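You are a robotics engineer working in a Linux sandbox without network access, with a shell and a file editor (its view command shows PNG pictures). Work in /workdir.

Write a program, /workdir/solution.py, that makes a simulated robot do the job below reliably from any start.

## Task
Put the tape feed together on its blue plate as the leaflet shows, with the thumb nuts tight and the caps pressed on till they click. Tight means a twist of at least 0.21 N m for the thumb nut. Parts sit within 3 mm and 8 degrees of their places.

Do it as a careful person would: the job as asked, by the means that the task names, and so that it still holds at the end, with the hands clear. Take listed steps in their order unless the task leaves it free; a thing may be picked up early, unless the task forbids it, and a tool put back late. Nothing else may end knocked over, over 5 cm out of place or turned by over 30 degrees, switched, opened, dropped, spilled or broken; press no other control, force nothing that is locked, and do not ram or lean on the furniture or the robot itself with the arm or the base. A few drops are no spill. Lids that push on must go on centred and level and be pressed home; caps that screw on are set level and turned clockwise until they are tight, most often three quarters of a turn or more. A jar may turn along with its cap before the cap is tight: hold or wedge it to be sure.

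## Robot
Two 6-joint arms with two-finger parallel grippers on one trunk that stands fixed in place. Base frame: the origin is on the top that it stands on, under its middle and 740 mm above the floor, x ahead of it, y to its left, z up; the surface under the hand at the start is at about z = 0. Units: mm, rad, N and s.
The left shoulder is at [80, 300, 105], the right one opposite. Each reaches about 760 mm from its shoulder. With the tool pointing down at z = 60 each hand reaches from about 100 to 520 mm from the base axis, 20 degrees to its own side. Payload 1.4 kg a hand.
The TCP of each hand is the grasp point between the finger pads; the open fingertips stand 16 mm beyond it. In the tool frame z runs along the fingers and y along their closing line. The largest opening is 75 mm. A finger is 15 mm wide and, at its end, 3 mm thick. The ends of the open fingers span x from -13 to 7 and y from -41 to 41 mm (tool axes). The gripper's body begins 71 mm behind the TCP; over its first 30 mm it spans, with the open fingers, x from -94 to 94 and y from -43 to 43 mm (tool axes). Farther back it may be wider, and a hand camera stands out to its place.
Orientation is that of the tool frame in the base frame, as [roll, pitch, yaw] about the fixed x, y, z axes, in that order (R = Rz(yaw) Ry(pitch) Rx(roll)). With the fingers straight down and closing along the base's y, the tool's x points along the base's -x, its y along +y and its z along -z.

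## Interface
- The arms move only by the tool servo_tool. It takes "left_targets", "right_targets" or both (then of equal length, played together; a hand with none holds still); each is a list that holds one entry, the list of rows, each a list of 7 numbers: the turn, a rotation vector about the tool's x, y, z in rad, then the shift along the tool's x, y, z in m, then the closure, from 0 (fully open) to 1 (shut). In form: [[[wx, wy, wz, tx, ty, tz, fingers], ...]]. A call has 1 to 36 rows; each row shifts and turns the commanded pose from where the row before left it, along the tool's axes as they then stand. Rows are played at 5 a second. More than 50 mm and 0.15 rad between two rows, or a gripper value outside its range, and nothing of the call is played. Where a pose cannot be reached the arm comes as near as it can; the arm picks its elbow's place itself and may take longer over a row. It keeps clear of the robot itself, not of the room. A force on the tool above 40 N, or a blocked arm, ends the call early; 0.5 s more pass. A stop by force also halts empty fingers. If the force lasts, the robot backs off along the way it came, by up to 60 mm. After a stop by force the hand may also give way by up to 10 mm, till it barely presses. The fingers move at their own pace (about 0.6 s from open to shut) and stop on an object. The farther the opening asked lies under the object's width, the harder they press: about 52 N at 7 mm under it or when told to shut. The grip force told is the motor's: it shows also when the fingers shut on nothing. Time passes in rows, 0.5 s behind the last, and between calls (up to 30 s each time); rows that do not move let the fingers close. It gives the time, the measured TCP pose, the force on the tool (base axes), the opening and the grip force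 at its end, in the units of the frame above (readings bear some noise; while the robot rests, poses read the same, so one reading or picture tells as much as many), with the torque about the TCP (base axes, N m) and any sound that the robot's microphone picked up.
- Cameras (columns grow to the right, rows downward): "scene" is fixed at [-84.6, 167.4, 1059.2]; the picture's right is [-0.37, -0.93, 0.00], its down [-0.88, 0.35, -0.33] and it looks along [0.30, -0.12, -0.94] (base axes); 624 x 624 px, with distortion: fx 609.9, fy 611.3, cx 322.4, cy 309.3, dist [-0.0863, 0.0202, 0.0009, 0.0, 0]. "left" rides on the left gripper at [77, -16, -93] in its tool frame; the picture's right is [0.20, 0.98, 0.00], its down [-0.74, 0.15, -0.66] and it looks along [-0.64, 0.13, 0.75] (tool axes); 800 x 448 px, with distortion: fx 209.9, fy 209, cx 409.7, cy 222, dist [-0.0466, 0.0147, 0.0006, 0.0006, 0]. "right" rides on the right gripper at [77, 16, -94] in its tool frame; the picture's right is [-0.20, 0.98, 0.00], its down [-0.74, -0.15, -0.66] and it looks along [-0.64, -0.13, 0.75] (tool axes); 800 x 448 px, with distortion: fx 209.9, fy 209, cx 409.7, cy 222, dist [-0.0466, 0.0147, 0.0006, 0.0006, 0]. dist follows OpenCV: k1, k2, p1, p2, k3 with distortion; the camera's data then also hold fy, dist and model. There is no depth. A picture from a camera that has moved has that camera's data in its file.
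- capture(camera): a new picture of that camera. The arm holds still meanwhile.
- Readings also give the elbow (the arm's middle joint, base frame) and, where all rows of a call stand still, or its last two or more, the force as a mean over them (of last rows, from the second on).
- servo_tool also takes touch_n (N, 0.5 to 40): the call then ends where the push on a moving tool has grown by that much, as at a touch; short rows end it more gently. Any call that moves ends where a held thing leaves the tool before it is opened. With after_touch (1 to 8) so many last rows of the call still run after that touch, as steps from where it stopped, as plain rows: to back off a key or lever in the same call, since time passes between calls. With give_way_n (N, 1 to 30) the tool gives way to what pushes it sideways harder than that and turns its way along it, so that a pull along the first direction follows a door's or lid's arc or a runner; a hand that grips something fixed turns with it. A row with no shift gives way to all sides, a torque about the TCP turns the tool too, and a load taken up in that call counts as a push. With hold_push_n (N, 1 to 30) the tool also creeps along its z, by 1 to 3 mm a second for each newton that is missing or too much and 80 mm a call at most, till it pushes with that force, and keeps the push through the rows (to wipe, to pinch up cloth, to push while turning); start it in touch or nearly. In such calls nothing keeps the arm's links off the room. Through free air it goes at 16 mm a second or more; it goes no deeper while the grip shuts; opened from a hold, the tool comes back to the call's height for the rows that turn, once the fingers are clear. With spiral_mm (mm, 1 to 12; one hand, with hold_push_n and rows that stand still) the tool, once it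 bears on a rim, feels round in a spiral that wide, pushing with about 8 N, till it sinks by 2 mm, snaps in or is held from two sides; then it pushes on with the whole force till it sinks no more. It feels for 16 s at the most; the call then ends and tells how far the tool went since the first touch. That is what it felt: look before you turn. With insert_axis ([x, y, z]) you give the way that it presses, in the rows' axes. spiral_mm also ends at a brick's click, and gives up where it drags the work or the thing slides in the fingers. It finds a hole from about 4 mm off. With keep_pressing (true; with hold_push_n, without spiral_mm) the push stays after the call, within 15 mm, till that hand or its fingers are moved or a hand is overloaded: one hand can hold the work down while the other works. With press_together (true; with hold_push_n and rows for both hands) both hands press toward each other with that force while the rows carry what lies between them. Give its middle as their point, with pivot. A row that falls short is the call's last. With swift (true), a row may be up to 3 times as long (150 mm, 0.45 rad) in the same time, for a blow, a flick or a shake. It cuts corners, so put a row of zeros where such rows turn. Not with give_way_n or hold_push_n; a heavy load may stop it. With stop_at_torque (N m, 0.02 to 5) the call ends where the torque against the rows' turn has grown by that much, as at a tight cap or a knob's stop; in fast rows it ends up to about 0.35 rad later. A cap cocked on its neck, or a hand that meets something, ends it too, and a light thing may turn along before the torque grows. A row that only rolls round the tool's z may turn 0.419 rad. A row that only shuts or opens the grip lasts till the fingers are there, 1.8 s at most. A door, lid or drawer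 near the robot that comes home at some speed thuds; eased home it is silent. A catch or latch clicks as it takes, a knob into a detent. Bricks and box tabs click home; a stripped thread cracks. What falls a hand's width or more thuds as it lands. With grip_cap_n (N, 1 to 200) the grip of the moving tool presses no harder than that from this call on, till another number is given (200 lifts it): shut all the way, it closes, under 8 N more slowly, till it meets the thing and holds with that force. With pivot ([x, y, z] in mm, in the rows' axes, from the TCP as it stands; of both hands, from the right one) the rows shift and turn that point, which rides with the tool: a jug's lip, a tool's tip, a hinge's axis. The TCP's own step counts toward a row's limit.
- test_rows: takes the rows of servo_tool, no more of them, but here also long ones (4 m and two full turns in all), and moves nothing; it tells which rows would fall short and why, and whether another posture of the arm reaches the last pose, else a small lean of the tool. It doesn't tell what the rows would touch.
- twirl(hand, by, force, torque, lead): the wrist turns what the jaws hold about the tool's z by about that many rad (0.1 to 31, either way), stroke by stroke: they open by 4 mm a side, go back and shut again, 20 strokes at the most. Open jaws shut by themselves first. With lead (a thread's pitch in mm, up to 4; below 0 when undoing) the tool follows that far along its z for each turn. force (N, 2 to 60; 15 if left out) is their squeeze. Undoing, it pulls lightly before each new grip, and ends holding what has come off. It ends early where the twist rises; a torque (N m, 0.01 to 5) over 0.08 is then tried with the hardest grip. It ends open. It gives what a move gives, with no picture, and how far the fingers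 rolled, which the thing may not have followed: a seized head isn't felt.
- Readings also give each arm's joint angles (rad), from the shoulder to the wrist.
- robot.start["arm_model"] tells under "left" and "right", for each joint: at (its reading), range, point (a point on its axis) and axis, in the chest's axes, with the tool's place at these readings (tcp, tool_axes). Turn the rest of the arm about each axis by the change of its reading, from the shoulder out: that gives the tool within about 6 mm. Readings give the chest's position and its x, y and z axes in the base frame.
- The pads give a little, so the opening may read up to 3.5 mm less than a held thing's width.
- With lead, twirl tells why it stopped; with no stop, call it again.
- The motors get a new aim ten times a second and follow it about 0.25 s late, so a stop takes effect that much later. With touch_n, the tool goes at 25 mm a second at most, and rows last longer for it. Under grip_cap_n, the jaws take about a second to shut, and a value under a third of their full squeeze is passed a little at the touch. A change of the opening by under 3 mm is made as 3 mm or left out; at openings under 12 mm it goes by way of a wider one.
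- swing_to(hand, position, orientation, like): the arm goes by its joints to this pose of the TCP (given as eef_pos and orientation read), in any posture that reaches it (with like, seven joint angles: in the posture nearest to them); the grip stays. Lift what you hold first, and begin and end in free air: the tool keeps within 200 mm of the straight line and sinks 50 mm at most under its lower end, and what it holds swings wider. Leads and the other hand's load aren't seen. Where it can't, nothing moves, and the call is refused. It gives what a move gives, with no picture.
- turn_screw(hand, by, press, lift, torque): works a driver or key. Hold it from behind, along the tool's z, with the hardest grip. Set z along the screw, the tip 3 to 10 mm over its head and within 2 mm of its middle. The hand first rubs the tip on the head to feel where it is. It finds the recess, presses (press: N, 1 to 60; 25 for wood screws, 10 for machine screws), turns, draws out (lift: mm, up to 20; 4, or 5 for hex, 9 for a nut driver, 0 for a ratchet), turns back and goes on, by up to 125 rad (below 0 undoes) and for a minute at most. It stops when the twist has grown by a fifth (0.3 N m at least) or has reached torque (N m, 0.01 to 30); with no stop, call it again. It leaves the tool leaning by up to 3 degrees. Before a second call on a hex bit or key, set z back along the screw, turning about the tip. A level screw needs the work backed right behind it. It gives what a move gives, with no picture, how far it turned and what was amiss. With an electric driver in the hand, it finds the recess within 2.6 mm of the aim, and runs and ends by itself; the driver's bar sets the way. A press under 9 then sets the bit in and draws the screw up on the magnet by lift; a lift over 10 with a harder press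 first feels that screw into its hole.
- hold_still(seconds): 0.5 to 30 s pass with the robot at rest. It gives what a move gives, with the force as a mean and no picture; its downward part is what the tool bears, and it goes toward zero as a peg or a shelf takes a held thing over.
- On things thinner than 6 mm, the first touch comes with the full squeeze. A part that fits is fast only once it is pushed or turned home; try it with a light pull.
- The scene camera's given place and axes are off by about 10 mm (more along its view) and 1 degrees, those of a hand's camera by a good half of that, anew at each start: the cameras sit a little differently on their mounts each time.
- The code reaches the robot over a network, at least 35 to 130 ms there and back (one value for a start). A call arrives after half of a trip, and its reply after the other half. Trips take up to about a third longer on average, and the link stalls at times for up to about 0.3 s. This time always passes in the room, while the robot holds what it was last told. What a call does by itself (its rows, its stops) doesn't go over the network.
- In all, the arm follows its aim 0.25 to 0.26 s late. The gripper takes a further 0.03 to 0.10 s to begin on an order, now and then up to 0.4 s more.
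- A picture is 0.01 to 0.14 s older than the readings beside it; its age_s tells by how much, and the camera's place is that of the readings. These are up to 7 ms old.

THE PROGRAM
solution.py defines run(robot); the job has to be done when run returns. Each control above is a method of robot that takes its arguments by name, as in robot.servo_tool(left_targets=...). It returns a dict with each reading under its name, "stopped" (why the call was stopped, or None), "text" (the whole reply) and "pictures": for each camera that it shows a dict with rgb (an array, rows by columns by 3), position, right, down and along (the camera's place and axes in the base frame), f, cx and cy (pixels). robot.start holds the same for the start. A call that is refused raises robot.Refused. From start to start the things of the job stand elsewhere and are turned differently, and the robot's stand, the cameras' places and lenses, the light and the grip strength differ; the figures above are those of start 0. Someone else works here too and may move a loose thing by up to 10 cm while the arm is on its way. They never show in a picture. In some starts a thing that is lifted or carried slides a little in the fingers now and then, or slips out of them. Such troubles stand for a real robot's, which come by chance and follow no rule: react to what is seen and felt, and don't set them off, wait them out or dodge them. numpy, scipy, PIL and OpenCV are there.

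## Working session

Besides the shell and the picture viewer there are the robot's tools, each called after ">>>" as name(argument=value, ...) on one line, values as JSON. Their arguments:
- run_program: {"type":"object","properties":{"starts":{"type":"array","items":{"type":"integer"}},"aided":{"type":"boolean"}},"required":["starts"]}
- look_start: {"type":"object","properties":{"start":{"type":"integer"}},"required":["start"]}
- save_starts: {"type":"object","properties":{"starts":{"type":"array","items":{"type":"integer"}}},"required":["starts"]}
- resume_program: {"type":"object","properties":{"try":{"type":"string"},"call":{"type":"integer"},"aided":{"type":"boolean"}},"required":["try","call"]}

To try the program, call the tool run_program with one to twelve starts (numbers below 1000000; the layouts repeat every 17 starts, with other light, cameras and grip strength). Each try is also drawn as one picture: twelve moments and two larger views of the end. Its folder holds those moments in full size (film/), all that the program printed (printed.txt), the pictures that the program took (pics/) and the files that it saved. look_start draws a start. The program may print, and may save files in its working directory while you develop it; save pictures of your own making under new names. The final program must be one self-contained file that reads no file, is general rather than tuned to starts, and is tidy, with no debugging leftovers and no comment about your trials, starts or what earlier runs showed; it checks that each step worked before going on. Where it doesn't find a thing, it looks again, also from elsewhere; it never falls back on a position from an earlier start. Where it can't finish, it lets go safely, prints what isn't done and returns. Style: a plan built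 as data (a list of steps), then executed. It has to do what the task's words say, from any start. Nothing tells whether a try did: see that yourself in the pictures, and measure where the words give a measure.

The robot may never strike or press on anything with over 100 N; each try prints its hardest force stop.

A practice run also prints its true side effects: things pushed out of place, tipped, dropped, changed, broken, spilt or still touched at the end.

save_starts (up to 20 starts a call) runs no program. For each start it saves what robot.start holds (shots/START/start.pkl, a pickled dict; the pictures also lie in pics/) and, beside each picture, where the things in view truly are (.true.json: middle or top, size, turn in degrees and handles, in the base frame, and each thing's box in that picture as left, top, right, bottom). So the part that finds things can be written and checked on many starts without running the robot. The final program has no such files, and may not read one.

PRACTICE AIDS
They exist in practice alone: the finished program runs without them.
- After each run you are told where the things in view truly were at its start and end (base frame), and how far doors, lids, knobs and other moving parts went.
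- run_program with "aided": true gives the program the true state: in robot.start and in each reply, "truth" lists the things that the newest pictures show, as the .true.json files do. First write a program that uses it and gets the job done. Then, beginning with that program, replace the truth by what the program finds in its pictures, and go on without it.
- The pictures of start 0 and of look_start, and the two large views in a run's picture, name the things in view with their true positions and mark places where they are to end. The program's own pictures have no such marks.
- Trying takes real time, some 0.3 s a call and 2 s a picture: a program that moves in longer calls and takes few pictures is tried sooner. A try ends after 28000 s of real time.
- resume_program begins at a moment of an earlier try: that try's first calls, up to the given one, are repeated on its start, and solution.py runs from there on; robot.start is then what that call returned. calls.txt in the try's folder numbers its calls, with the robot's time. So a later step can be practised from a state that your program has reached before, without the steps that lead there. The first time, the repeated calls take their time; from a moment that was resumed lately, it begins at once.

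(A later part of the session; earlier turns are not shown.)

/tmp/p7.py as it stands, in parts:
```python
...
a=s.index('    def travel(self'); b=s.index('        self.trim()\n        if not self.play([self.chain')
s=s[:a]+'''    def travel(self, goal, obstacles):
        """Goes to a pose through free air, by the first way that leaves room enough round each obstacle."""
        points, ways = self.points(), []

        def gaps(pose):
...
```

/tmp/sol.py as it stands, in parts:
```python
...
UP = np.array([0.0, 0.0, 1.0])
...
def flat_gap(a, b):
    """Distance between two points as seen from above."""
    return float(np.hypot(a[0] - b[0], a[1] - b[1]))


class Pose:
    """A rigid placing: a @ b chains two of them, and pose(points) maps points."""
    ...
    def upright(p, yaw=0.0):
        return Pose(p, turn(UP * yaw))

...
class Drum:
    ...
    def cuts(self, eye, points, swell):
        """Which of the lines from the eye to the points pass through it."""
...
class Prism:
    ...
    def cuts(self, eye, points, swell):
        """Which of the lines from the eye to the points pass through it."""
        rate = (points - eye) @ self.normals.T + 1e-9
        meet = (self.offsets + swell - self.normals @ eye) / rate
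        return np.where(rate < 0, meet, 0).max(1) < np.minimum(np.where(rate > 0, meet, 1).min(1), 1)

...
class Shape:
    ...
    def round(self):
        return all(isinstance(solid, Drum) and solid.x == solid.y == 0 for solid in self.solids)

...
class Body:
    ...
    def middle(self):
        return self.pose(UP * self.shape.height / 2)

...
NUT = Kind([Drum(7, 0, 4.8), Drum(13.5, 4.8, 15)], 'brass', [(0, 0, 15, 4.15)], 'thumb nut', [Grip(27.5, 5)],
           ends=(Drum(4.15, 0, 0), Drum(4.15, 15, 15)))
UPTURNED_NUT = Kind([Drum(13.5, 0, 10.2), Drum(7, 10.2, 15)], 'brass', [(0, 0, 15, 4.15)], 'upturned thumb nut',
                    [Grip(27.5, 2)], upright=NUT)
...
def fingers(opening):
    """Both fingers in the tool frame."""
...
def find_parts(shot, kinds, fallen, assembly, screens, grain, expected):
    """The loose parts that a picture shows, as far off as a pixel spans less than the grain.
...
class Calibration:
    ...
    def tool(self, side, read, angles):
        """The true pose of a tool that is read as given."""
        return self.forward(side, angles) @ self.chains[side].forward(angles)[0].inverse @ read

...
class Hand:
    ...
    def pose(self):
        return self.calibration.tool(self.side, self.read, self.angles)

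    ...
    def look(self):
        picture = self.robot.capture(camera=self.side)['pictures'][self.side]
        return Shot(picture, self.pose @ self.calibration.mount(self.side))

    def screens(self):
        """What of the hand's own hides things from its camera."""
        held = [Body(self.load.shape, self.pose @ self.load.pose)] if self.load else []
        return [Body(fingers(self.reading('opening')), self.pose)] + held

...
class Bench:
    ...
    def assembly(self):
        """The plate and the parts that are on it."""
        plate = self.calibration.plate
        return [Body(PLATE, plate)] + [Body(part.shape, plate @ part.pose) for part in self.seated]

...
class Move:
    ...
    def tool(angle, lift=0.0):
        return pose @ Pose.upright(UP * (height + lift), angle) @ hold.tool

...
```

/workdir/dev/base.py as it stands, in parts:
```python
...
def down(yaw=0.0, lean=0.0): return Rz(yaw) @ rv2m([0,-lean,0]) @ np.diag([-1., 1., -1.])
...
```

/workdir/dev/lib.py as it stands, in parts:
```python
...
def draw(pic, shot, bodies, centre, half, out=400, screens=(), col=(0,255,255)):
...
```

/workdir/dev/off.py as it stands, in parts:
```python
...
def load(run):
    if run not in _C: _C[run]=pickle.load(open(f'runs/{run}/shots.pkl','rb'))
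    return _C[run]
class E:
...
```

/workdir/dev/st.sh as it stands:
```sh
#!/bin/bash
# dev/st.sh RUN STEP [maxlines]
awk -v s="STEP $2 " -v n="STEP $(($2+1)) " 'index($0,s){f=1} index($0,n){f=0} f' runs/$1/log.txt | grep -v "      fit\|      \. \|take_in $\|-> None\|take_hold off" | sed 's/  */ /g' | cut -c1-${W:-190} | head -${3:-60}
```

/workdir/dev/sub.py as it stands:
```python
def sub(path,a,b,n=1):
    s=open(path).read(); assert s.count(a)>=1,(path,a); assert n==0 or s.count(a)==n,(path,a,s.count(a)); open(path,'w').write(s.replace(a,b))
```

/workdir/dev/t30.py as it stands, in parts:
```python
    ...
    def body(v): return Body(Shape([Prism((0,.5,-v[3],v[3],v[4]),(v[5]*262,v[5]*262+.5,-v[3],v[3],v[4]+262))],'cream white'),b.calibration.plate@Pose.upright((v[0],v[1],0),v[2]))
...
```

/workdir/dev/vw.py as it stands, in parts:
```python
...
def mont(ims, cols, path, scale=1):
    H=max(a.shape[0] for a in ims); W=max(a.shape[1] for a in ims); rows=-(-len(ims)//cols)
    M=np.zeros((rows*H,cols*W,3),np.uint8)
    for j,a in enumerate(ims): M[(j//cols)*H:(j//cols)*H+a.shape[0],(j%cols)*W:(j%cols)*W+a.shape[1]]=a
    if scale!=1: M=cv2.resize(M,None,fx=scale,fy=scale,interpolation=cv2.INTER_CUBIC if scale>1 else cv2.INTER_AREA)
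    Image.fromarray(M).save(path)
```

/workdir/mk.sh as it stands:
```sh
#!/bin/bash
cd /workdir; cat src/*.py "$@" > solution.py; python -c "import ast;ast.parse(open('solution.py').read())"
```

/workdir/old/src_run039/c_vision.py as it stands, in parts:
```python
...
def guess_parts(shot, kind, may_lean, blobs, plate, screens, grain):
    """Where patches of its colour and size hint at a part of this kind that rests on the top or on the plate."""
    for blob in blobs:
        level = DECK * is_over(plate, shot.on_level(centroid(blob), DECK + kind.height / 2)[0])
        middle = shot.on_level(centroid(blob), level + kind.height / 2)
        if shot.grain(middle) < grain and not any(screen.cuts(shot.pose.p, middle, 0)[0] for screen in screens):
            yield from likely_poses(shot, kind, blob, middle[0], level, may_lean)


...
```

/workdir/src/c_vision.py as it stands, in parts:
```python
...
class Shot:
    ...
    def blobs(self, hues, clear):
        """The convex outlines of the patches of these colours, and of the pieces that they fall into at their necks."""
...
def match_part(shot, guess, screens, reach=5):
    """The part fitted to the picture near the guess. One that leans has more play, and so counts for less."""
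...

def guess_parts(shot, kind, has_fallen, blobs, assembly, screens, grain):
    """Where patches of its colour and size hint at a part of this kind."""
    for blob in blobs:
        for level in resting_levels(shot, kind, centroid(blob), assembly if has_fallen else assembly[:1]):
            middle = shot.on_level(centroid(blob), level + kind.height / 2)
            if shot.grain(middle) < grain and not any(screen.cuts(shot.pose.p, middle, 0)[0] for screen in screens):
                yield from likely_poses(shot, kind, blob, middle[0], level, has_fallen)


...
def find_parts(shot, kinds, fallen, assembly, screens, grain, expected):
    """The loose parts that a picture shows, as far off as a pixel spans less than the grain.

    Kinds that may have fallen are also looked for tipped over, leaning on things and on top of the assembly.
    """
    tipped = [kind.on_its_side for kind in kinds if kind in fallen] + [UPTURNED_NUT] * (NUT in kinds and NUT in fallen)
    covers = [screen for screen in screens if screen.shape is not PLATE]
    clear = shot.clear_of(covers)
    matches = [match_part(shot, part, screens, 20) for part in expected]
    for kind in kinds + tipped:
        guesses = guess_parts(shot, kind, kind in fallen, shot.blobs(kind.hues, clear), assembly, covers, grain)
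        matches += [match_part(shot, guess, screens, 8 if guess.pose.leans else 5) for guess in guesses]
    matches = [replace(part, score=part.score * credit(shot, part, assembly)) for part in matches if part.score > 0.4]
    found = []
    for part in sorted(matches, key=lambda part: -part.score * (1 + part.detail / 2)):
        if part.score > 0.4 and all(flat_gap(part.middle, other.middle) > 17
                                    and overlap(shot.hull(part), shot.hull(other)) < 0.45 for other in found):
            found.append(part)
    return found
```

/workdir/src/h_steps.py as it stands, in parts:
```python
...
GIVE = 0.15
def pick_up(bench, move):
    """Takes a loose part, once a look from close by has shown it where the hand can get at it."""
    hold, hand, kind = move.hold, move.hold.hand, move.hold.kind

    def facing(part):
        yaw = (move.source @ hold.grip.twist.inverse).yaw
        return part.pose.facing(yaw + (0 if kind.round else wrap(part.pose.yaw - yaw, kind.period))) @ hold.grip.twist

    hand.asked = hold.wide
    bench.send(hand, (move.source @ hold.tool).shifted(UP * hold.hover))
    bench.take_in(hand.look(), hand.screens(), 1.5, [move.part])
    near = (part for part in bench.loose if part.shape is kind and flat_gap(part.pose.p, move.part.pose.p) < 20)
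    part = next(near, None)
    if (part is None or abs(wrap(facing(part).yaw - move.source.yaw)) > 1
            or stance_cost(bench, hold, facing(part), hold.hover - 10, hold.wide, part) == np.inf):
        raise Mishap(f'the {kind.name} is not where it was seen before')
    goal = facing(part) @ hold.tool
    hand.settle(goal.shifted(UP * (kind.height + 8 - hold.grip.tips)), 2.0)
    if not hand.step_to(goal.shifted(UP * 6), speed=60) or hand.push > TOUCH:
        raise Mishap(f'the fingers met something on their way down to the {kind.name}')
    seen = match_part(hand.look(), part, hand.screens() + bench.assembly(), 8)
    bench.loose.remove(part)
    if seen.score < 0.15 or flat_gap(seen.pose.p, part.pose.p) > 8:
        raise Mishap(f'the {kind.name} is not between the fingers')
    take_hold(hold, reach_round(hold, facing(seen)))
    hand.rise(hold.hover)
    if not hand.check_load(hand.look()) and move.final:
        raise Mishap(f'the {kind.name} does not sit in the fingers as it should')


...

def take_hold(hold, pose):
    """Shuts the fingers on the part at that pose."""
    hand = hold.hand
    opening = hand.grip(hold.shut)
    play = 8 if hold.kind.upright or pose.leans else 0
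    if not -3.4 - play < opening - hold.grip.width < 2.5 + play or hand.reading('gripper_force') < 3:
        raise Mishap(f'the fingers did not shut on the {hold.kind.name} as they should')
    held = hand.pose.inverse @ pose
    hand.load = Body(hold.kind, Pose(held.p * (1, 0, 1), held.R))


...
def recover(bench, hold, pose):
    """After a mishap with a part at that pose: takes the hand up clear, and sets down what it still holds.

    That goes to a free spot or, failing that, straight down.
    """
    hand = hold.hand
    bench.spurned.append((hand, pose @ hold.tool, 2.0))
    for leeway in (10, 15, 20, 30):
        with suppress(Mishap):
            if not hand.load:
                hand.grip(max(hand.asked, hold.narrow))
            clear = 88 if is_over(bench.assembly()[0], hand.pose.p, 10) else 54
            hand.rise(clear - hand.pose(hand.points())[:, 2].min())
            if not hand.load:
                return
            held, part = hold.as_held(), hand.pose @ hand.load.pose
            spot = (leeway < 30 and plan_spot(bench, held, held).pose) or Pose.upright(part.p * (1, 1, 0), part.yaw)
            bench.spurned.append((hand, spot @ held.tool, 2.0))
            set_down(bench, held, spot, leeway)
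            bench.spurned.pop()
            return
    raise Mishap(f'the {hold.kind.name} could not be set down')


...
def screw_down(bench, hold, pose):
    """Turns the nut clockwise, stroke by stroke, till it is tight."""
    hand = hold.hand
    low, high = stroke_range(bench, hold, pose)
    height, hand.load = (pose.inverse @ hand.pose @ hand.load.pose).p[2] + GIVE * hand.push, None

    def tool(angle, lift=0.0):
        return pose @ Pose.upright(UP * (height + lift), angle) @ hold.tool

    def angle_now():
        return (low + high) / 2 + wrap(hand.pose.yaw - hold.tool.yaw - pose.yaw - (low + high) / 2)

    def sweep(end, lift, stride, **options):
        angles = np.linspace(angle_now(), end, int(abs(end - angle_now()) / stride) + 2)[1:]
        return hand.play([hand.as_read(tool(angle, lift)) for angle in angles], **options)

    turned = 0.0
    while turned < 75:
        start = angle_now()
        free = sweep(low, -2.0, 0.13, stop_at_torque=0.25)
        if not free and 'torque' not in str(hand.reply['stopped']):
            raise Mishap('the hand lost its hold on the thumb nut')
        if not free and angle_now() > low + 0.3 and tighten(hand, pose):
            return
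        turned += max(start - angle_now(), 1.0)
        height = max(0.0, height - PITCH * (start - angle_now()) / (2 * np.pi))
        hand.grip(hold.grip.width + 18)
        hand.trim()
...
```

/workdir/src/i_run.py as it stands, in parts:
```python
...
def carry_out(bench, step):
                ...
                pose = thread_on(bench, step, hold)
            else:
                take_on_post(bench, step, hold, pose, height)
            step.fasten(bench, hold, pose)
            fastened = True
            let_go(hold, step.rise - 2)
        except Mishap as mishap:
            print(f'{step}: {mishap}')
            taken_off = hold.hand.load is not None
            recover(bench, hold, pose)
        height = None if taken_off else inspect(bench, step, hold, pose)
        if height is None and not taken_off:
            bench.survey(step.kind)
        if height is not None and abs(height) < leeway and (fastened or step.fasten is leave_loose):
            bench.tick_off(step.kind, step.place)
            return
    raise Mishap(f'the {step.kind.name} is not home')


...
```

View /workdir/v/a.png

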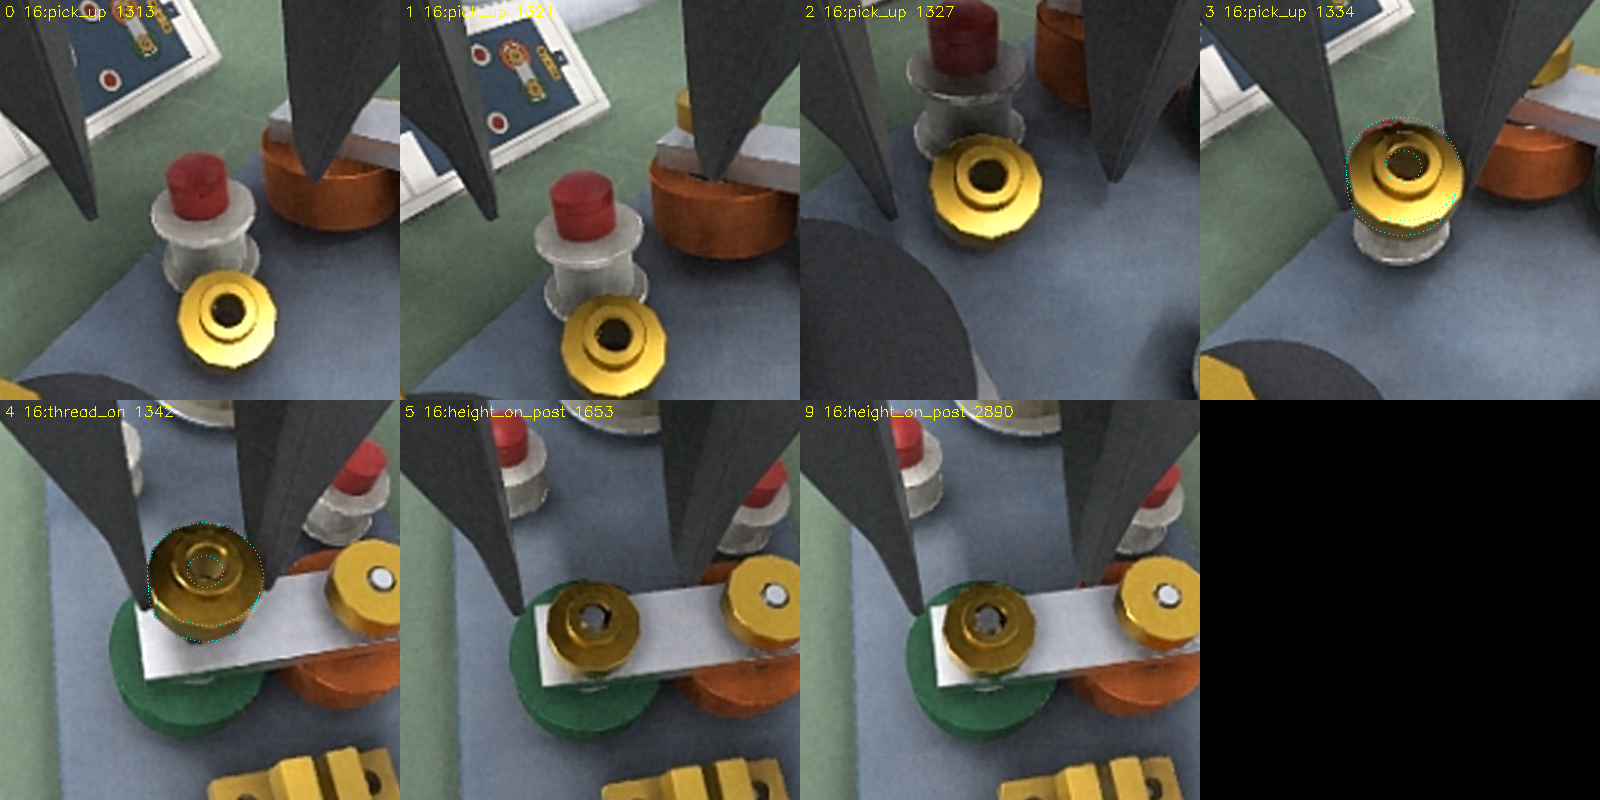

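```bash
cd /workdir && python - <<'E'
import sys
sys.path.insert(0,'dev')
from sub import sub
sub('src/c_vision.py', """        guesses = guess_parts(shot, kind, kind in fallen, shot.blobs(kind.hues, clear), assembly, covers, grain)
""", """        may_lean = kind in fallen or kind is UPTURNED_NUT
        guesses = guess_parts(shot, kind, may_lean, shot.blobs(kind.hues, clear), assembly, covers, grain)
""")
sub('src/c_vision.py', "def guess_parts(shot, kind, has_fallen, blobs, assembly, screens, grain):", "def guess_parts(shot, kind, may_lean, blobs, assembly, screens, grain):")
sub('src/c_vision.py', "assembly if has_fallen else assembly[:1]", "assembly if may_lean else assembly[:1]")
sub('src/c_vision.py', "middle[0], level, has_fallen)", "middle[0], level, may_lean)")
sub('src/h_steps.py', """    seen = match_part(hand.look(), part, hand.screens() + bench.assembly(), 8)
""", """    shot, assembly = hand.look(), bench.assembly()
    hidden = any(body.cuts(shot.pose.p, part.middle[None], 0)[0] for body in assembly[1:])
    seen = part if hidden else match_part(shot, part, hand.screens() + assembly, 8)
""")
sub('src/h_steps.py', """    That goes to a free spot or, failing that, straight down.
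""", """    That goes to a free spot or, failing that, straight down. Tells whether there was a part to set down.
""")
sub('src/h_steps.py', """            if not hand.load:
                return
            held,""", """            if not hand.load:
                return False
            held,""")
sub('src/h_steps.py', """            bench.spurned.pop()
            return
""", """            bench.spurned.pop()
            return True
""")
sub('src/h_steps.py', '''    """Turns the nut clockwise, stroke by stroke, till it is tight."""''', '''    """Turns the nut clockwise, stroke by stroke, till it is tight. One that takes no thread stays in the fingers."""''')
sub('src/h_steps.py', """    height, hand.load = (pose.inverse @ hand.pose @ hand.load.pose).p[2] + GIVE * hand.push, None
""", """    height = (pose.inverse @ hand.pose @ hand.load.pose).p[2] + GIVE * hand.push
""")
sub('src/h_steps.py', """        start = angle_now()
        free = sweep""", """        start, hand.load = angle_now(), None
        free = sweep""")
sub('src/h_steps.py', """        take_hold(hold, pose)
        hand.load = None
    raise""", """        take_hold(hold, pose @ Pose.upright(UP * height, angle_now()))
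    raise""")
sub('src/i_run.py', """            taken_off = hold.hand.load is not None
            recover(bench, hold, pose)
""", """            taken_off = recover(bench, hold, pose)
""")
E
cat dev/off.py | head -60; cat dev/t58.py
```

```text
import sys; sys.path.insert(0,'dev')
from lib import *
KB={k.name:k for j in KINDS for k in (j,j.on_its_side,UPTURNED_NUT)}
_C={}
def load(run):
    if run not in _C: _C[run]=pickle.load(open(f'runs/{run}/shots.pkl','rb'))
    return _C[run]
class E:
    def __init__(s,run,i):
        e=s.e=load(run)[i]; s.pic=e['pic']; s.shot=Shot(e['pic'],Pose(*e['cam'])); s.tool=Pose(*e['tool']); s.plate=Pose(*e['plate'])
        s.fingers=Body(fingers(e['opening']),s.tool)
        s.load=e['load'] and Body(KB[e['load'][0]],s.tool@Pose(*e['load'][1:]))
        s.seated=[Body(KB[n],s.plate@Pose(p,R)) for n,p,R in e['seated']]
        s.loose=[Part(KB[n],Pose(p,R),sc,1.0) for n,p,R,sc in e['loose']]
        s.assembly=[Body(PLATE,s.plate)]+s.seated
    def nearest(s): return min(s.loose,key=lambda p:flat_gap(p.pose.p,s.tool.p))
PAL=np.array([(60,140,60),(40,60,200),(170,170,190),(20,20,20),(255,255,255),(250,230,160),(220,170,0),(255,110,0),(0,255,90),(255,0,0),(255,0,255)],np.uint8)
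def huepic(e): return dict(rgb=PAL[e.shot.hues])
def bench_of(run,i=None,leaf=True):
    k=run.split('start')[1]
    class R: start=pickle.load(open(f'shots/{k}/start.pkl','rb'))
    b=Bench(R,[s.kind for s in PLAN]); c=pickle.load(open(f'runs/{run}/cal.pkl','rb'))
    b.calibration.values=c['values']; b.calibration.first_plate=Pose(*c['first']); b.scene.pose=Pose(*c['scene_pose'])
    b.bare=c['bare'] if 'bare' in c else b.scene.from_above('top',TOP).astype(np.float32)
    L=load(run); cal=[E(run,j) for j,e in enumerate(L) if e['tag']=='cal']
    if leaf:
        views=[]
        for e in cal:
            tool=b.calibration.tool(e.e['side'],Pose(*e.e['read']),e.e['angles']); back=b.calibration.plate.inverse
            e.shot.pose=back@tool@b.calibration.mount(e.e['side']); views.append((e.shot,[Body(e.fingers.shape,back@tool)]))
        b.leaflet=find_leaflet(views); b.fixtures.append(Body(LEAFLET,b.calibration.plate@b.leaflet))
    if i is not None:
        e=E(run,i); b.loose=e.loose; b.seated=[Body(KB[n],Pose(p,R)) for n,p,R in e.e['seated']]
    return b
import sys; sys.path.insert(0,'dev')
from off import *
ims=[]
for run,idx,kind,st in (('038_start7',(120,121,123),BRIDGE,9),('038_start9',(198,199,266),KEEPER,10),('037_start5',(266,),GUIDE_ROLLER,7),('038_start14',(96,),BRIDGE,9)):
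    for i in idx:
        e=E(run,i); sc='scene' in e.e['tag']; t=time.time()
        asm=e.assembly[:st+1]
        r=find_parts(e.shot,[kind],{kind},asm,([] if sc else [e.fingers])+asm,3 if sc else 1.6,())
        r=[p for p in r if flat_gap(p.middle,e.plate.p)<200]
        print(run,i,[(p.shape.name,p.pose.p,p.pose.R[:,2],round(p.score,2)) for p in r],'%.1fs'%(time.time()-t))
        im=draw(e.pic,e.shot,r,e.plate.p if sc else e.tool([0,0,40]),90 if sc else 130,300); cv2.putText(im,'%s %d'%(run,i),(4,16),0,0.5,(255,255,0)); ims.append(im)
        if r:
            b=bench_of(run,i); b.seated=b.seated[:st]; b.loose=[p for p in b.loose if flat_gap(p.middle,r[0].middle)>20]+r[:1]
            m=plan_move(b,PLAN[st],r[:1]); print('    move',m and (round(m.cost,1),m.hold.hand.side,round(m.hold.lean,2),m.hold.grip,m.final))
mont(ims,4,'v/a.png')
```

```bash
cd /workdir && head -12 dev/lib.py; cat > dev/t60.py <<'E'
import sys; sys.path.insert(0,'dev')
from off import *
ims=[]
for run,idx in (('053_start11',(0,1,2)),('050_start98',(104,105,107,108,109,131,134,138,139)),('050_start120',()),('050_start97',())):
    L=load(run)
    if not idx: idx=[i for i,e in enumerate(L) if e['tag'].startswith(('14:pick','15:pick','16:pick')) and not e['load']]
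    for i in idx:
        e=E(run,i); t=time.time(); asm=e.assembly
        r=find_parts(e.shot,[NUT],{NUT},asm,[e.fingers]+asm,1.5,())
        r=[p for p in r if flat_gap(p.middle,e.tool.p)<60]
        print(run,i,[(p.shape.name,p.pose.p.round(),round(p.pose.tilt,2),round(p.score,2),round(p.detail,2)) for p in r],'%.1fs'%(time.time()-t))
        im=draw(e.pic,e.shot,r,e.tool([0,0,40]),110,260); cv2.putText(im,'%s %d'%(run,i),(4,16),0,0.5,(255,255,0)); ims.append(im)
mont(ims[:24],6,'v/a.png')
E
./mk.sh dev/trace.py; python dev/t60.py
```

```text
import glob, os
_src=''.join(open(f).read() for f in sorted(glob.glob('/workdir/src/*.py')))
open('/tmp/sol.py','w').write(_src)
exec(compile(_src,'/tmp/sol.py','exec'))
import pickle, sys, time
KINDS=tuple(dict.fromkeys(s.kind for s in PLAN))
from vw import mont
np.set_printoptions(linewidth=220, suppress=True, precision=2)
def draw(pic, shot, bodies, centre, half, out=400, screens=(), col=(0,255,255)):
    u=shot.project(np.array(centre,float)); k=out/2/half
    M=np.array([[-k,0,out/2+u[0]*k],[0,-k,out/2+u[1]*k]])
    im=cv2.warpAffine(pic['rgb'],M,(out,out),flags=cv2.INTER_CUBIC)
053_start11 0 [('upturned thumb nut', array([388., -75.,  19.]), 0.39, 0.61, 0.39)] 4.8s
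053_start11 1 [('thumb nut', array([389., -75.,  14.]), 0.43, 0.72, 0.2)] 3.1s
053_start11 2 [('thumb nut on its side', array([389., -76.,  10.]), 0.0, 0.7, 0.23)] 2.8s
050_start98 104 [('thumb nut', array([522.,  53.,   0.]), 0.05, 0.86, 0.34)] 2.2s
050_start98 105 [('thumb nut', array([521.,  54.,  -0.]), 0.0, 0.99, 0.36)] 1.2s
050_start98 107 [('thumb nut', array([333., -24.,  15.]), 0.59, 0.49, 0.3)] 2.5s
050_start98 108 [] 0.3s
050_start98 109 [('upturned thumb nut', array([333., -18.,  12.]), 0.0, 0.49, 0.35)] 2.2s
050_start98 131 [('upturned thumb nut', array([339., 199.,   1.]), 0.0, 0.93, 0.41)] 1.6s
050_start98 134 [('thumb nut on its side', array([185.,  35.,   0.]), 0.0, 0.95, 0.36)] 0.9s
050_start98 138 [('thumb nut', array([ 349., -212.,    1.]), 0.0, 0.92, 0.32)] 0.9s
050_start98 139 [('thumb nut', array([ 349., -213.,    1.]), 0.0, 0.96, 0.33)] 1.7s
050_start120 95 [('thumb nut', array([262., 371.,   1.]), 0.0, 0.93, 0.31)] 2.5s
050_start120 96 [('thumb nut', array([262., 371.,   1.]), 0.0, 1.0, 0.35)] 2.1s
050_start120 97 [('thumb nut', array([145., -81.,   2.]), 0.0, 0.88, 0.28)] 1.7s
050_start120 98 [('thumb nut', array([145., -81.,   3.]), 0.0, 0.98, 0.34)] 1.7s
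050_start120 102 [('thumb nut', array([271., 377.,   0.]), 0.0, 0.99, 0.34)] 2.3s
050_start120 103 [('thumb nut', array([271., 376.,   0.]), 0.0, 0.97, 0.34)] 1.6s
050_start120 107 [('thumb nut', array([ 163., -170.,    1.]), 0.0, 0.86, 0.26)] 0.9s
050_start120 108 [('thumb nut', array([ 161., -170.,    2.]), 0.0, 0.96, 0.33)] 0.9s
050_start120 109 [('thumb nut', array([ 166., -177.,    1.]), 0.0, 0.91, 0.29)] 0.9s
050_start120 110 [('thumb nut', array([ 167., -178.,    2.]), 0.0, 1.0, 0.35)] 0.9s
050_start97 106 [('thumb nut', array([191.,  41.,   2.]), 0.0, 0.92, 0.32)] 0.8s
050_start97 107 [('thumb nut', array([191.,  41.,   2.]), 0.0, 0.98, 0.33)] 0.8s
050_start97 111 [('thumb nut', array([ 201., -210.,    2.]), 0.0, 0.88, 0.33)] 0.8s
050_start97 112 [('thumb nut', array([ 202., -209.,    0.]), 0.0, 0.99, 0.34)] 1.4s
050_start97 116 [('thumb nut', array([138., 305.,   1.]), 0.0, 1.0, 0.2)] 1.8s
050_start97 117 [('thumb nut', array([138., 305.,   2.]), 0.0, 1.0, 0.2)] 0.9s
050_start97 119 [('upturned thumb nut', array([213., 297.,   2.]), 0.0, 0.93, 0.41)] 1.5s
050_start97 120 [('upturned thumb nut', array([213., 296.,   3.]), 0.0, 0.89, 0.36)] 2.3s
050_start97 122 [('thumb nut on its side', array([189.,  31.,   1.]), 0.0, 0.78, 0.31)] 2.4s
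050_start97 123 [('thumb nut on its side', array([191.,  30.,   1.]), 0.0, 0.95, 0.36)] 1.4s
050_start97 124 [('thumb nut on its side', array([190.,  30.,   1.]), 0.0, 0.98, 0.37)] 0.9s
050_start97 126 [('thumb nut on its side', array([163., -48.,   1.]), 0.0, 0.85, 0.29)] 1.0s
050_start97 127 [('thumb nut on its side', array([164., -48.,   1.]), 0.0, 0.91, 0.35)] 1.0s
050_start97 129 [('thumb nut', array([ 352., -216.,    1.]), 0.0, 0.9, 0.3)] 1.5s
050_start97 130 [('thumb nut', array([ 352., -215.,    0.]), 0.0, 0.96, 0.35)] 1.1s
```

```bash
cd /workdir && ./mk.sh dev/trace.py dev/resume.py
```

```text
(no output)
```

>>> resume_program(try="038_start11", call=886)

```text
start 11: the program ran to its end; ended at 1933 s after 289 calls; force stops 0; side effects: none; picture: runs/054_start11/film.png
truly, at the start (base frame, mm): brake washer middle [236.0, 4.0, 4.0], turned 152.0 degrees; reel platter middle [186.0, -140.0, 12.0], turned -168.0 degrees; small tape reel middle [481.0, -43.0, 10.0], turned 96.0 degrees; keeper disc middle [240.0, 187.0, 8.0], turned 151.0 degrees; roller bush middle [345.0, -525.0, 5.0], turned -137.0 degrees; roller bush middle [362.0, -430.0, 5.0], turned 60.0 degrees; drive roller middle [570.0, -485.0, 11.0], turned 171.0 degrees; pinch roller middle [269.0, -429.0, 11.0], turned -47.0 degrees; roller bridge middle [428.0, -512.0, 5.0], turned -176.0 degrees; guide roller middle [457.0, -203.0, 12.0], turned 76.0 degrees; guide roller middle [191.0, -260.0, 12.0], turned 17.0 degrees; tape guide middle [602.0, -351.0, 20.0], turned 148.0 degrees; thumb nut middle [290.0, -267.0, 8.0], turned 2.0 degrees; thumb nut middle [359.0, -268.0, 8.0], turned 1.0 degrees; thumb nut middle [199.0, -435.0, 8.0], turned 26.0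 degrees; post cap middle [337.0, -331.0, 8.0], turned -13.0 degrees
truly, at the end (base frame, mm): reel platter middle [380.0, -1.0, 31.0], turned -179.0 degrees; small tape reel middle [380.0, -2.0, 32.0], turned 123.0 degrees; keeper disc middle [380.0, 0.0, 51.0], turned 122.0 degrees; drive roller middle [338.0, -147.0, 33.0], turned -151.0 degrees; pinch roller middle [391.0, -146.0, 33.0], turned 26.0 degrees; roller bridge middle [366.0, -147.0, 50.0], turned -90.0 degrees; guide roller middle [410.0, -92.0, 32.0], turned 122.0 degrees; guide roller middle [317.0, -63.0, 32.0], turned 73.0 degrees; tape guide middle [366.0, -196.0, 32.0], turned 90.0 degrees; thumb nut middle [338.0, -146.0, 62.0], turned 104.0 degrees; thumb nut middle [380.0, 0.0, 66.0], turned -4.0 degrees; thumb nut middle [392.0, -146.0, 62.0], turned 77.0 degrees; post cap middle [410.0, -92.0, 53.0], turned -7.0 degrees; post cap middle [317.0, -62.0, 53.0], turned -162.0 degrees; purple sample box middle [235.0, -675.0, 9.0], turned 0.0 degrees; white mailer left inner wall middle [110.0, -701.0, 2.0], turned to 0.0 degrees (shut 90.0, open 0.0)
truly, parts that move: white mailer left inner wall turns from 90 (shut) to 0 (open) degrees: 0 at the start, 0 to 0 on the way, 0 at the end
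thumb nut on the near axle: the thumb nut does not get tight
thumb nut on the near axle: the thumb nut is not where it was seen before
thumb nut on the near axle: the thumb nut is not where it was seen before
done
```

```bash
cd /workdir && R=$(ls runs | tail -1); echo $R; W=200 dev/st.sh $R 16 70 | grep -v "shot "
```

```text
054_start11
 1303 STEP 16 thumb nut on the near axle
 1303 allowed_move -> cost 1.8 right lean 0.00 grip(27.5,0) from [389.2 -72.4 15. ] yaw -0.73 score 0.88 to [ 333.5 -144.8 54.6] yaw 0.52 final True
 1316 take_in thumb nut 392,-79 0.79 | upturned thumb nut 351,-161 0.52
 1347 lower -> -2.56
 1347 thread_on -> [ 333. -145.1 55.3] yaw 0.51
 1645 screw_down !! Mishap('the thumb nut does not get tight')
 1657 lower -> 0.96
 1659 recover -> True
 1659 allowed_move -> cost 0.1 right lean 0.00 grip(27.5,0) from [190. -25. 0.] yaw 1.13 score 1.00 to [ 333.5 -144.8 54.6] yaw 0.25 final True
 1661 take_in upturned thumb nut 189,-28 0.94
 1661 pick_up !! Mishap('the thumb nut is not where it was seen before')
 1664 recover -> False
 1671 allowed_move -> cost 3.0 left lean 0.57 grip(27.5,0,LYING) from [189. -28.2 2.3] yaw -2.55 score 0.94 to [315. 150. 12.9] yaw -0.53 final False
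 1678 take_in upturned thumb nut 192,-28 1.00
 1708 lower -> 1.29
 1716 allowed_move -> cost 3.2 right lean 0.36 grip(27.5,0) from [315. 150. 0.] yaw 1.06 score 1.00 to [ 333.5 -144.8 54.6] yaw 0.52 final True
 1725 take_in thumb nut 297,168 0.97
 1725 pick_up !! Mishap('the thumb nut is not where it was seen before')
 1728 recover -> False
 1728 allowed_move -> cost 2.9 right lean 0.36 grip(27.5,0) from [297.1 168. 1.2] yaw 1.10 score 0.97 to [ 333.5 -144.8 54.6] yaw 0.52 final True
 1730 take_in thumb nut 296,168 0.96
 1753 lower -> 7.62
 1763 lower -> 0.04
 1763 thread_on -> [ 333.9 -142.7 55.6] yaw 0.52
 1916 >> stopped in row 7 (right hand): the torque grew by the amount asked; the commanded pose is now the measured one ['stopped in row 7 (right hand): the torque grew by the amount asked; the comman
 1922 tighten -> True
 1928 height_on_post -> -0.75
 1933 END
```

```bash
cd /workdir && ./mk.sh dev/trace.py && cp -r src old/src_run055 && awk 'length>120' src/*.py
```

```text
(no output)
```

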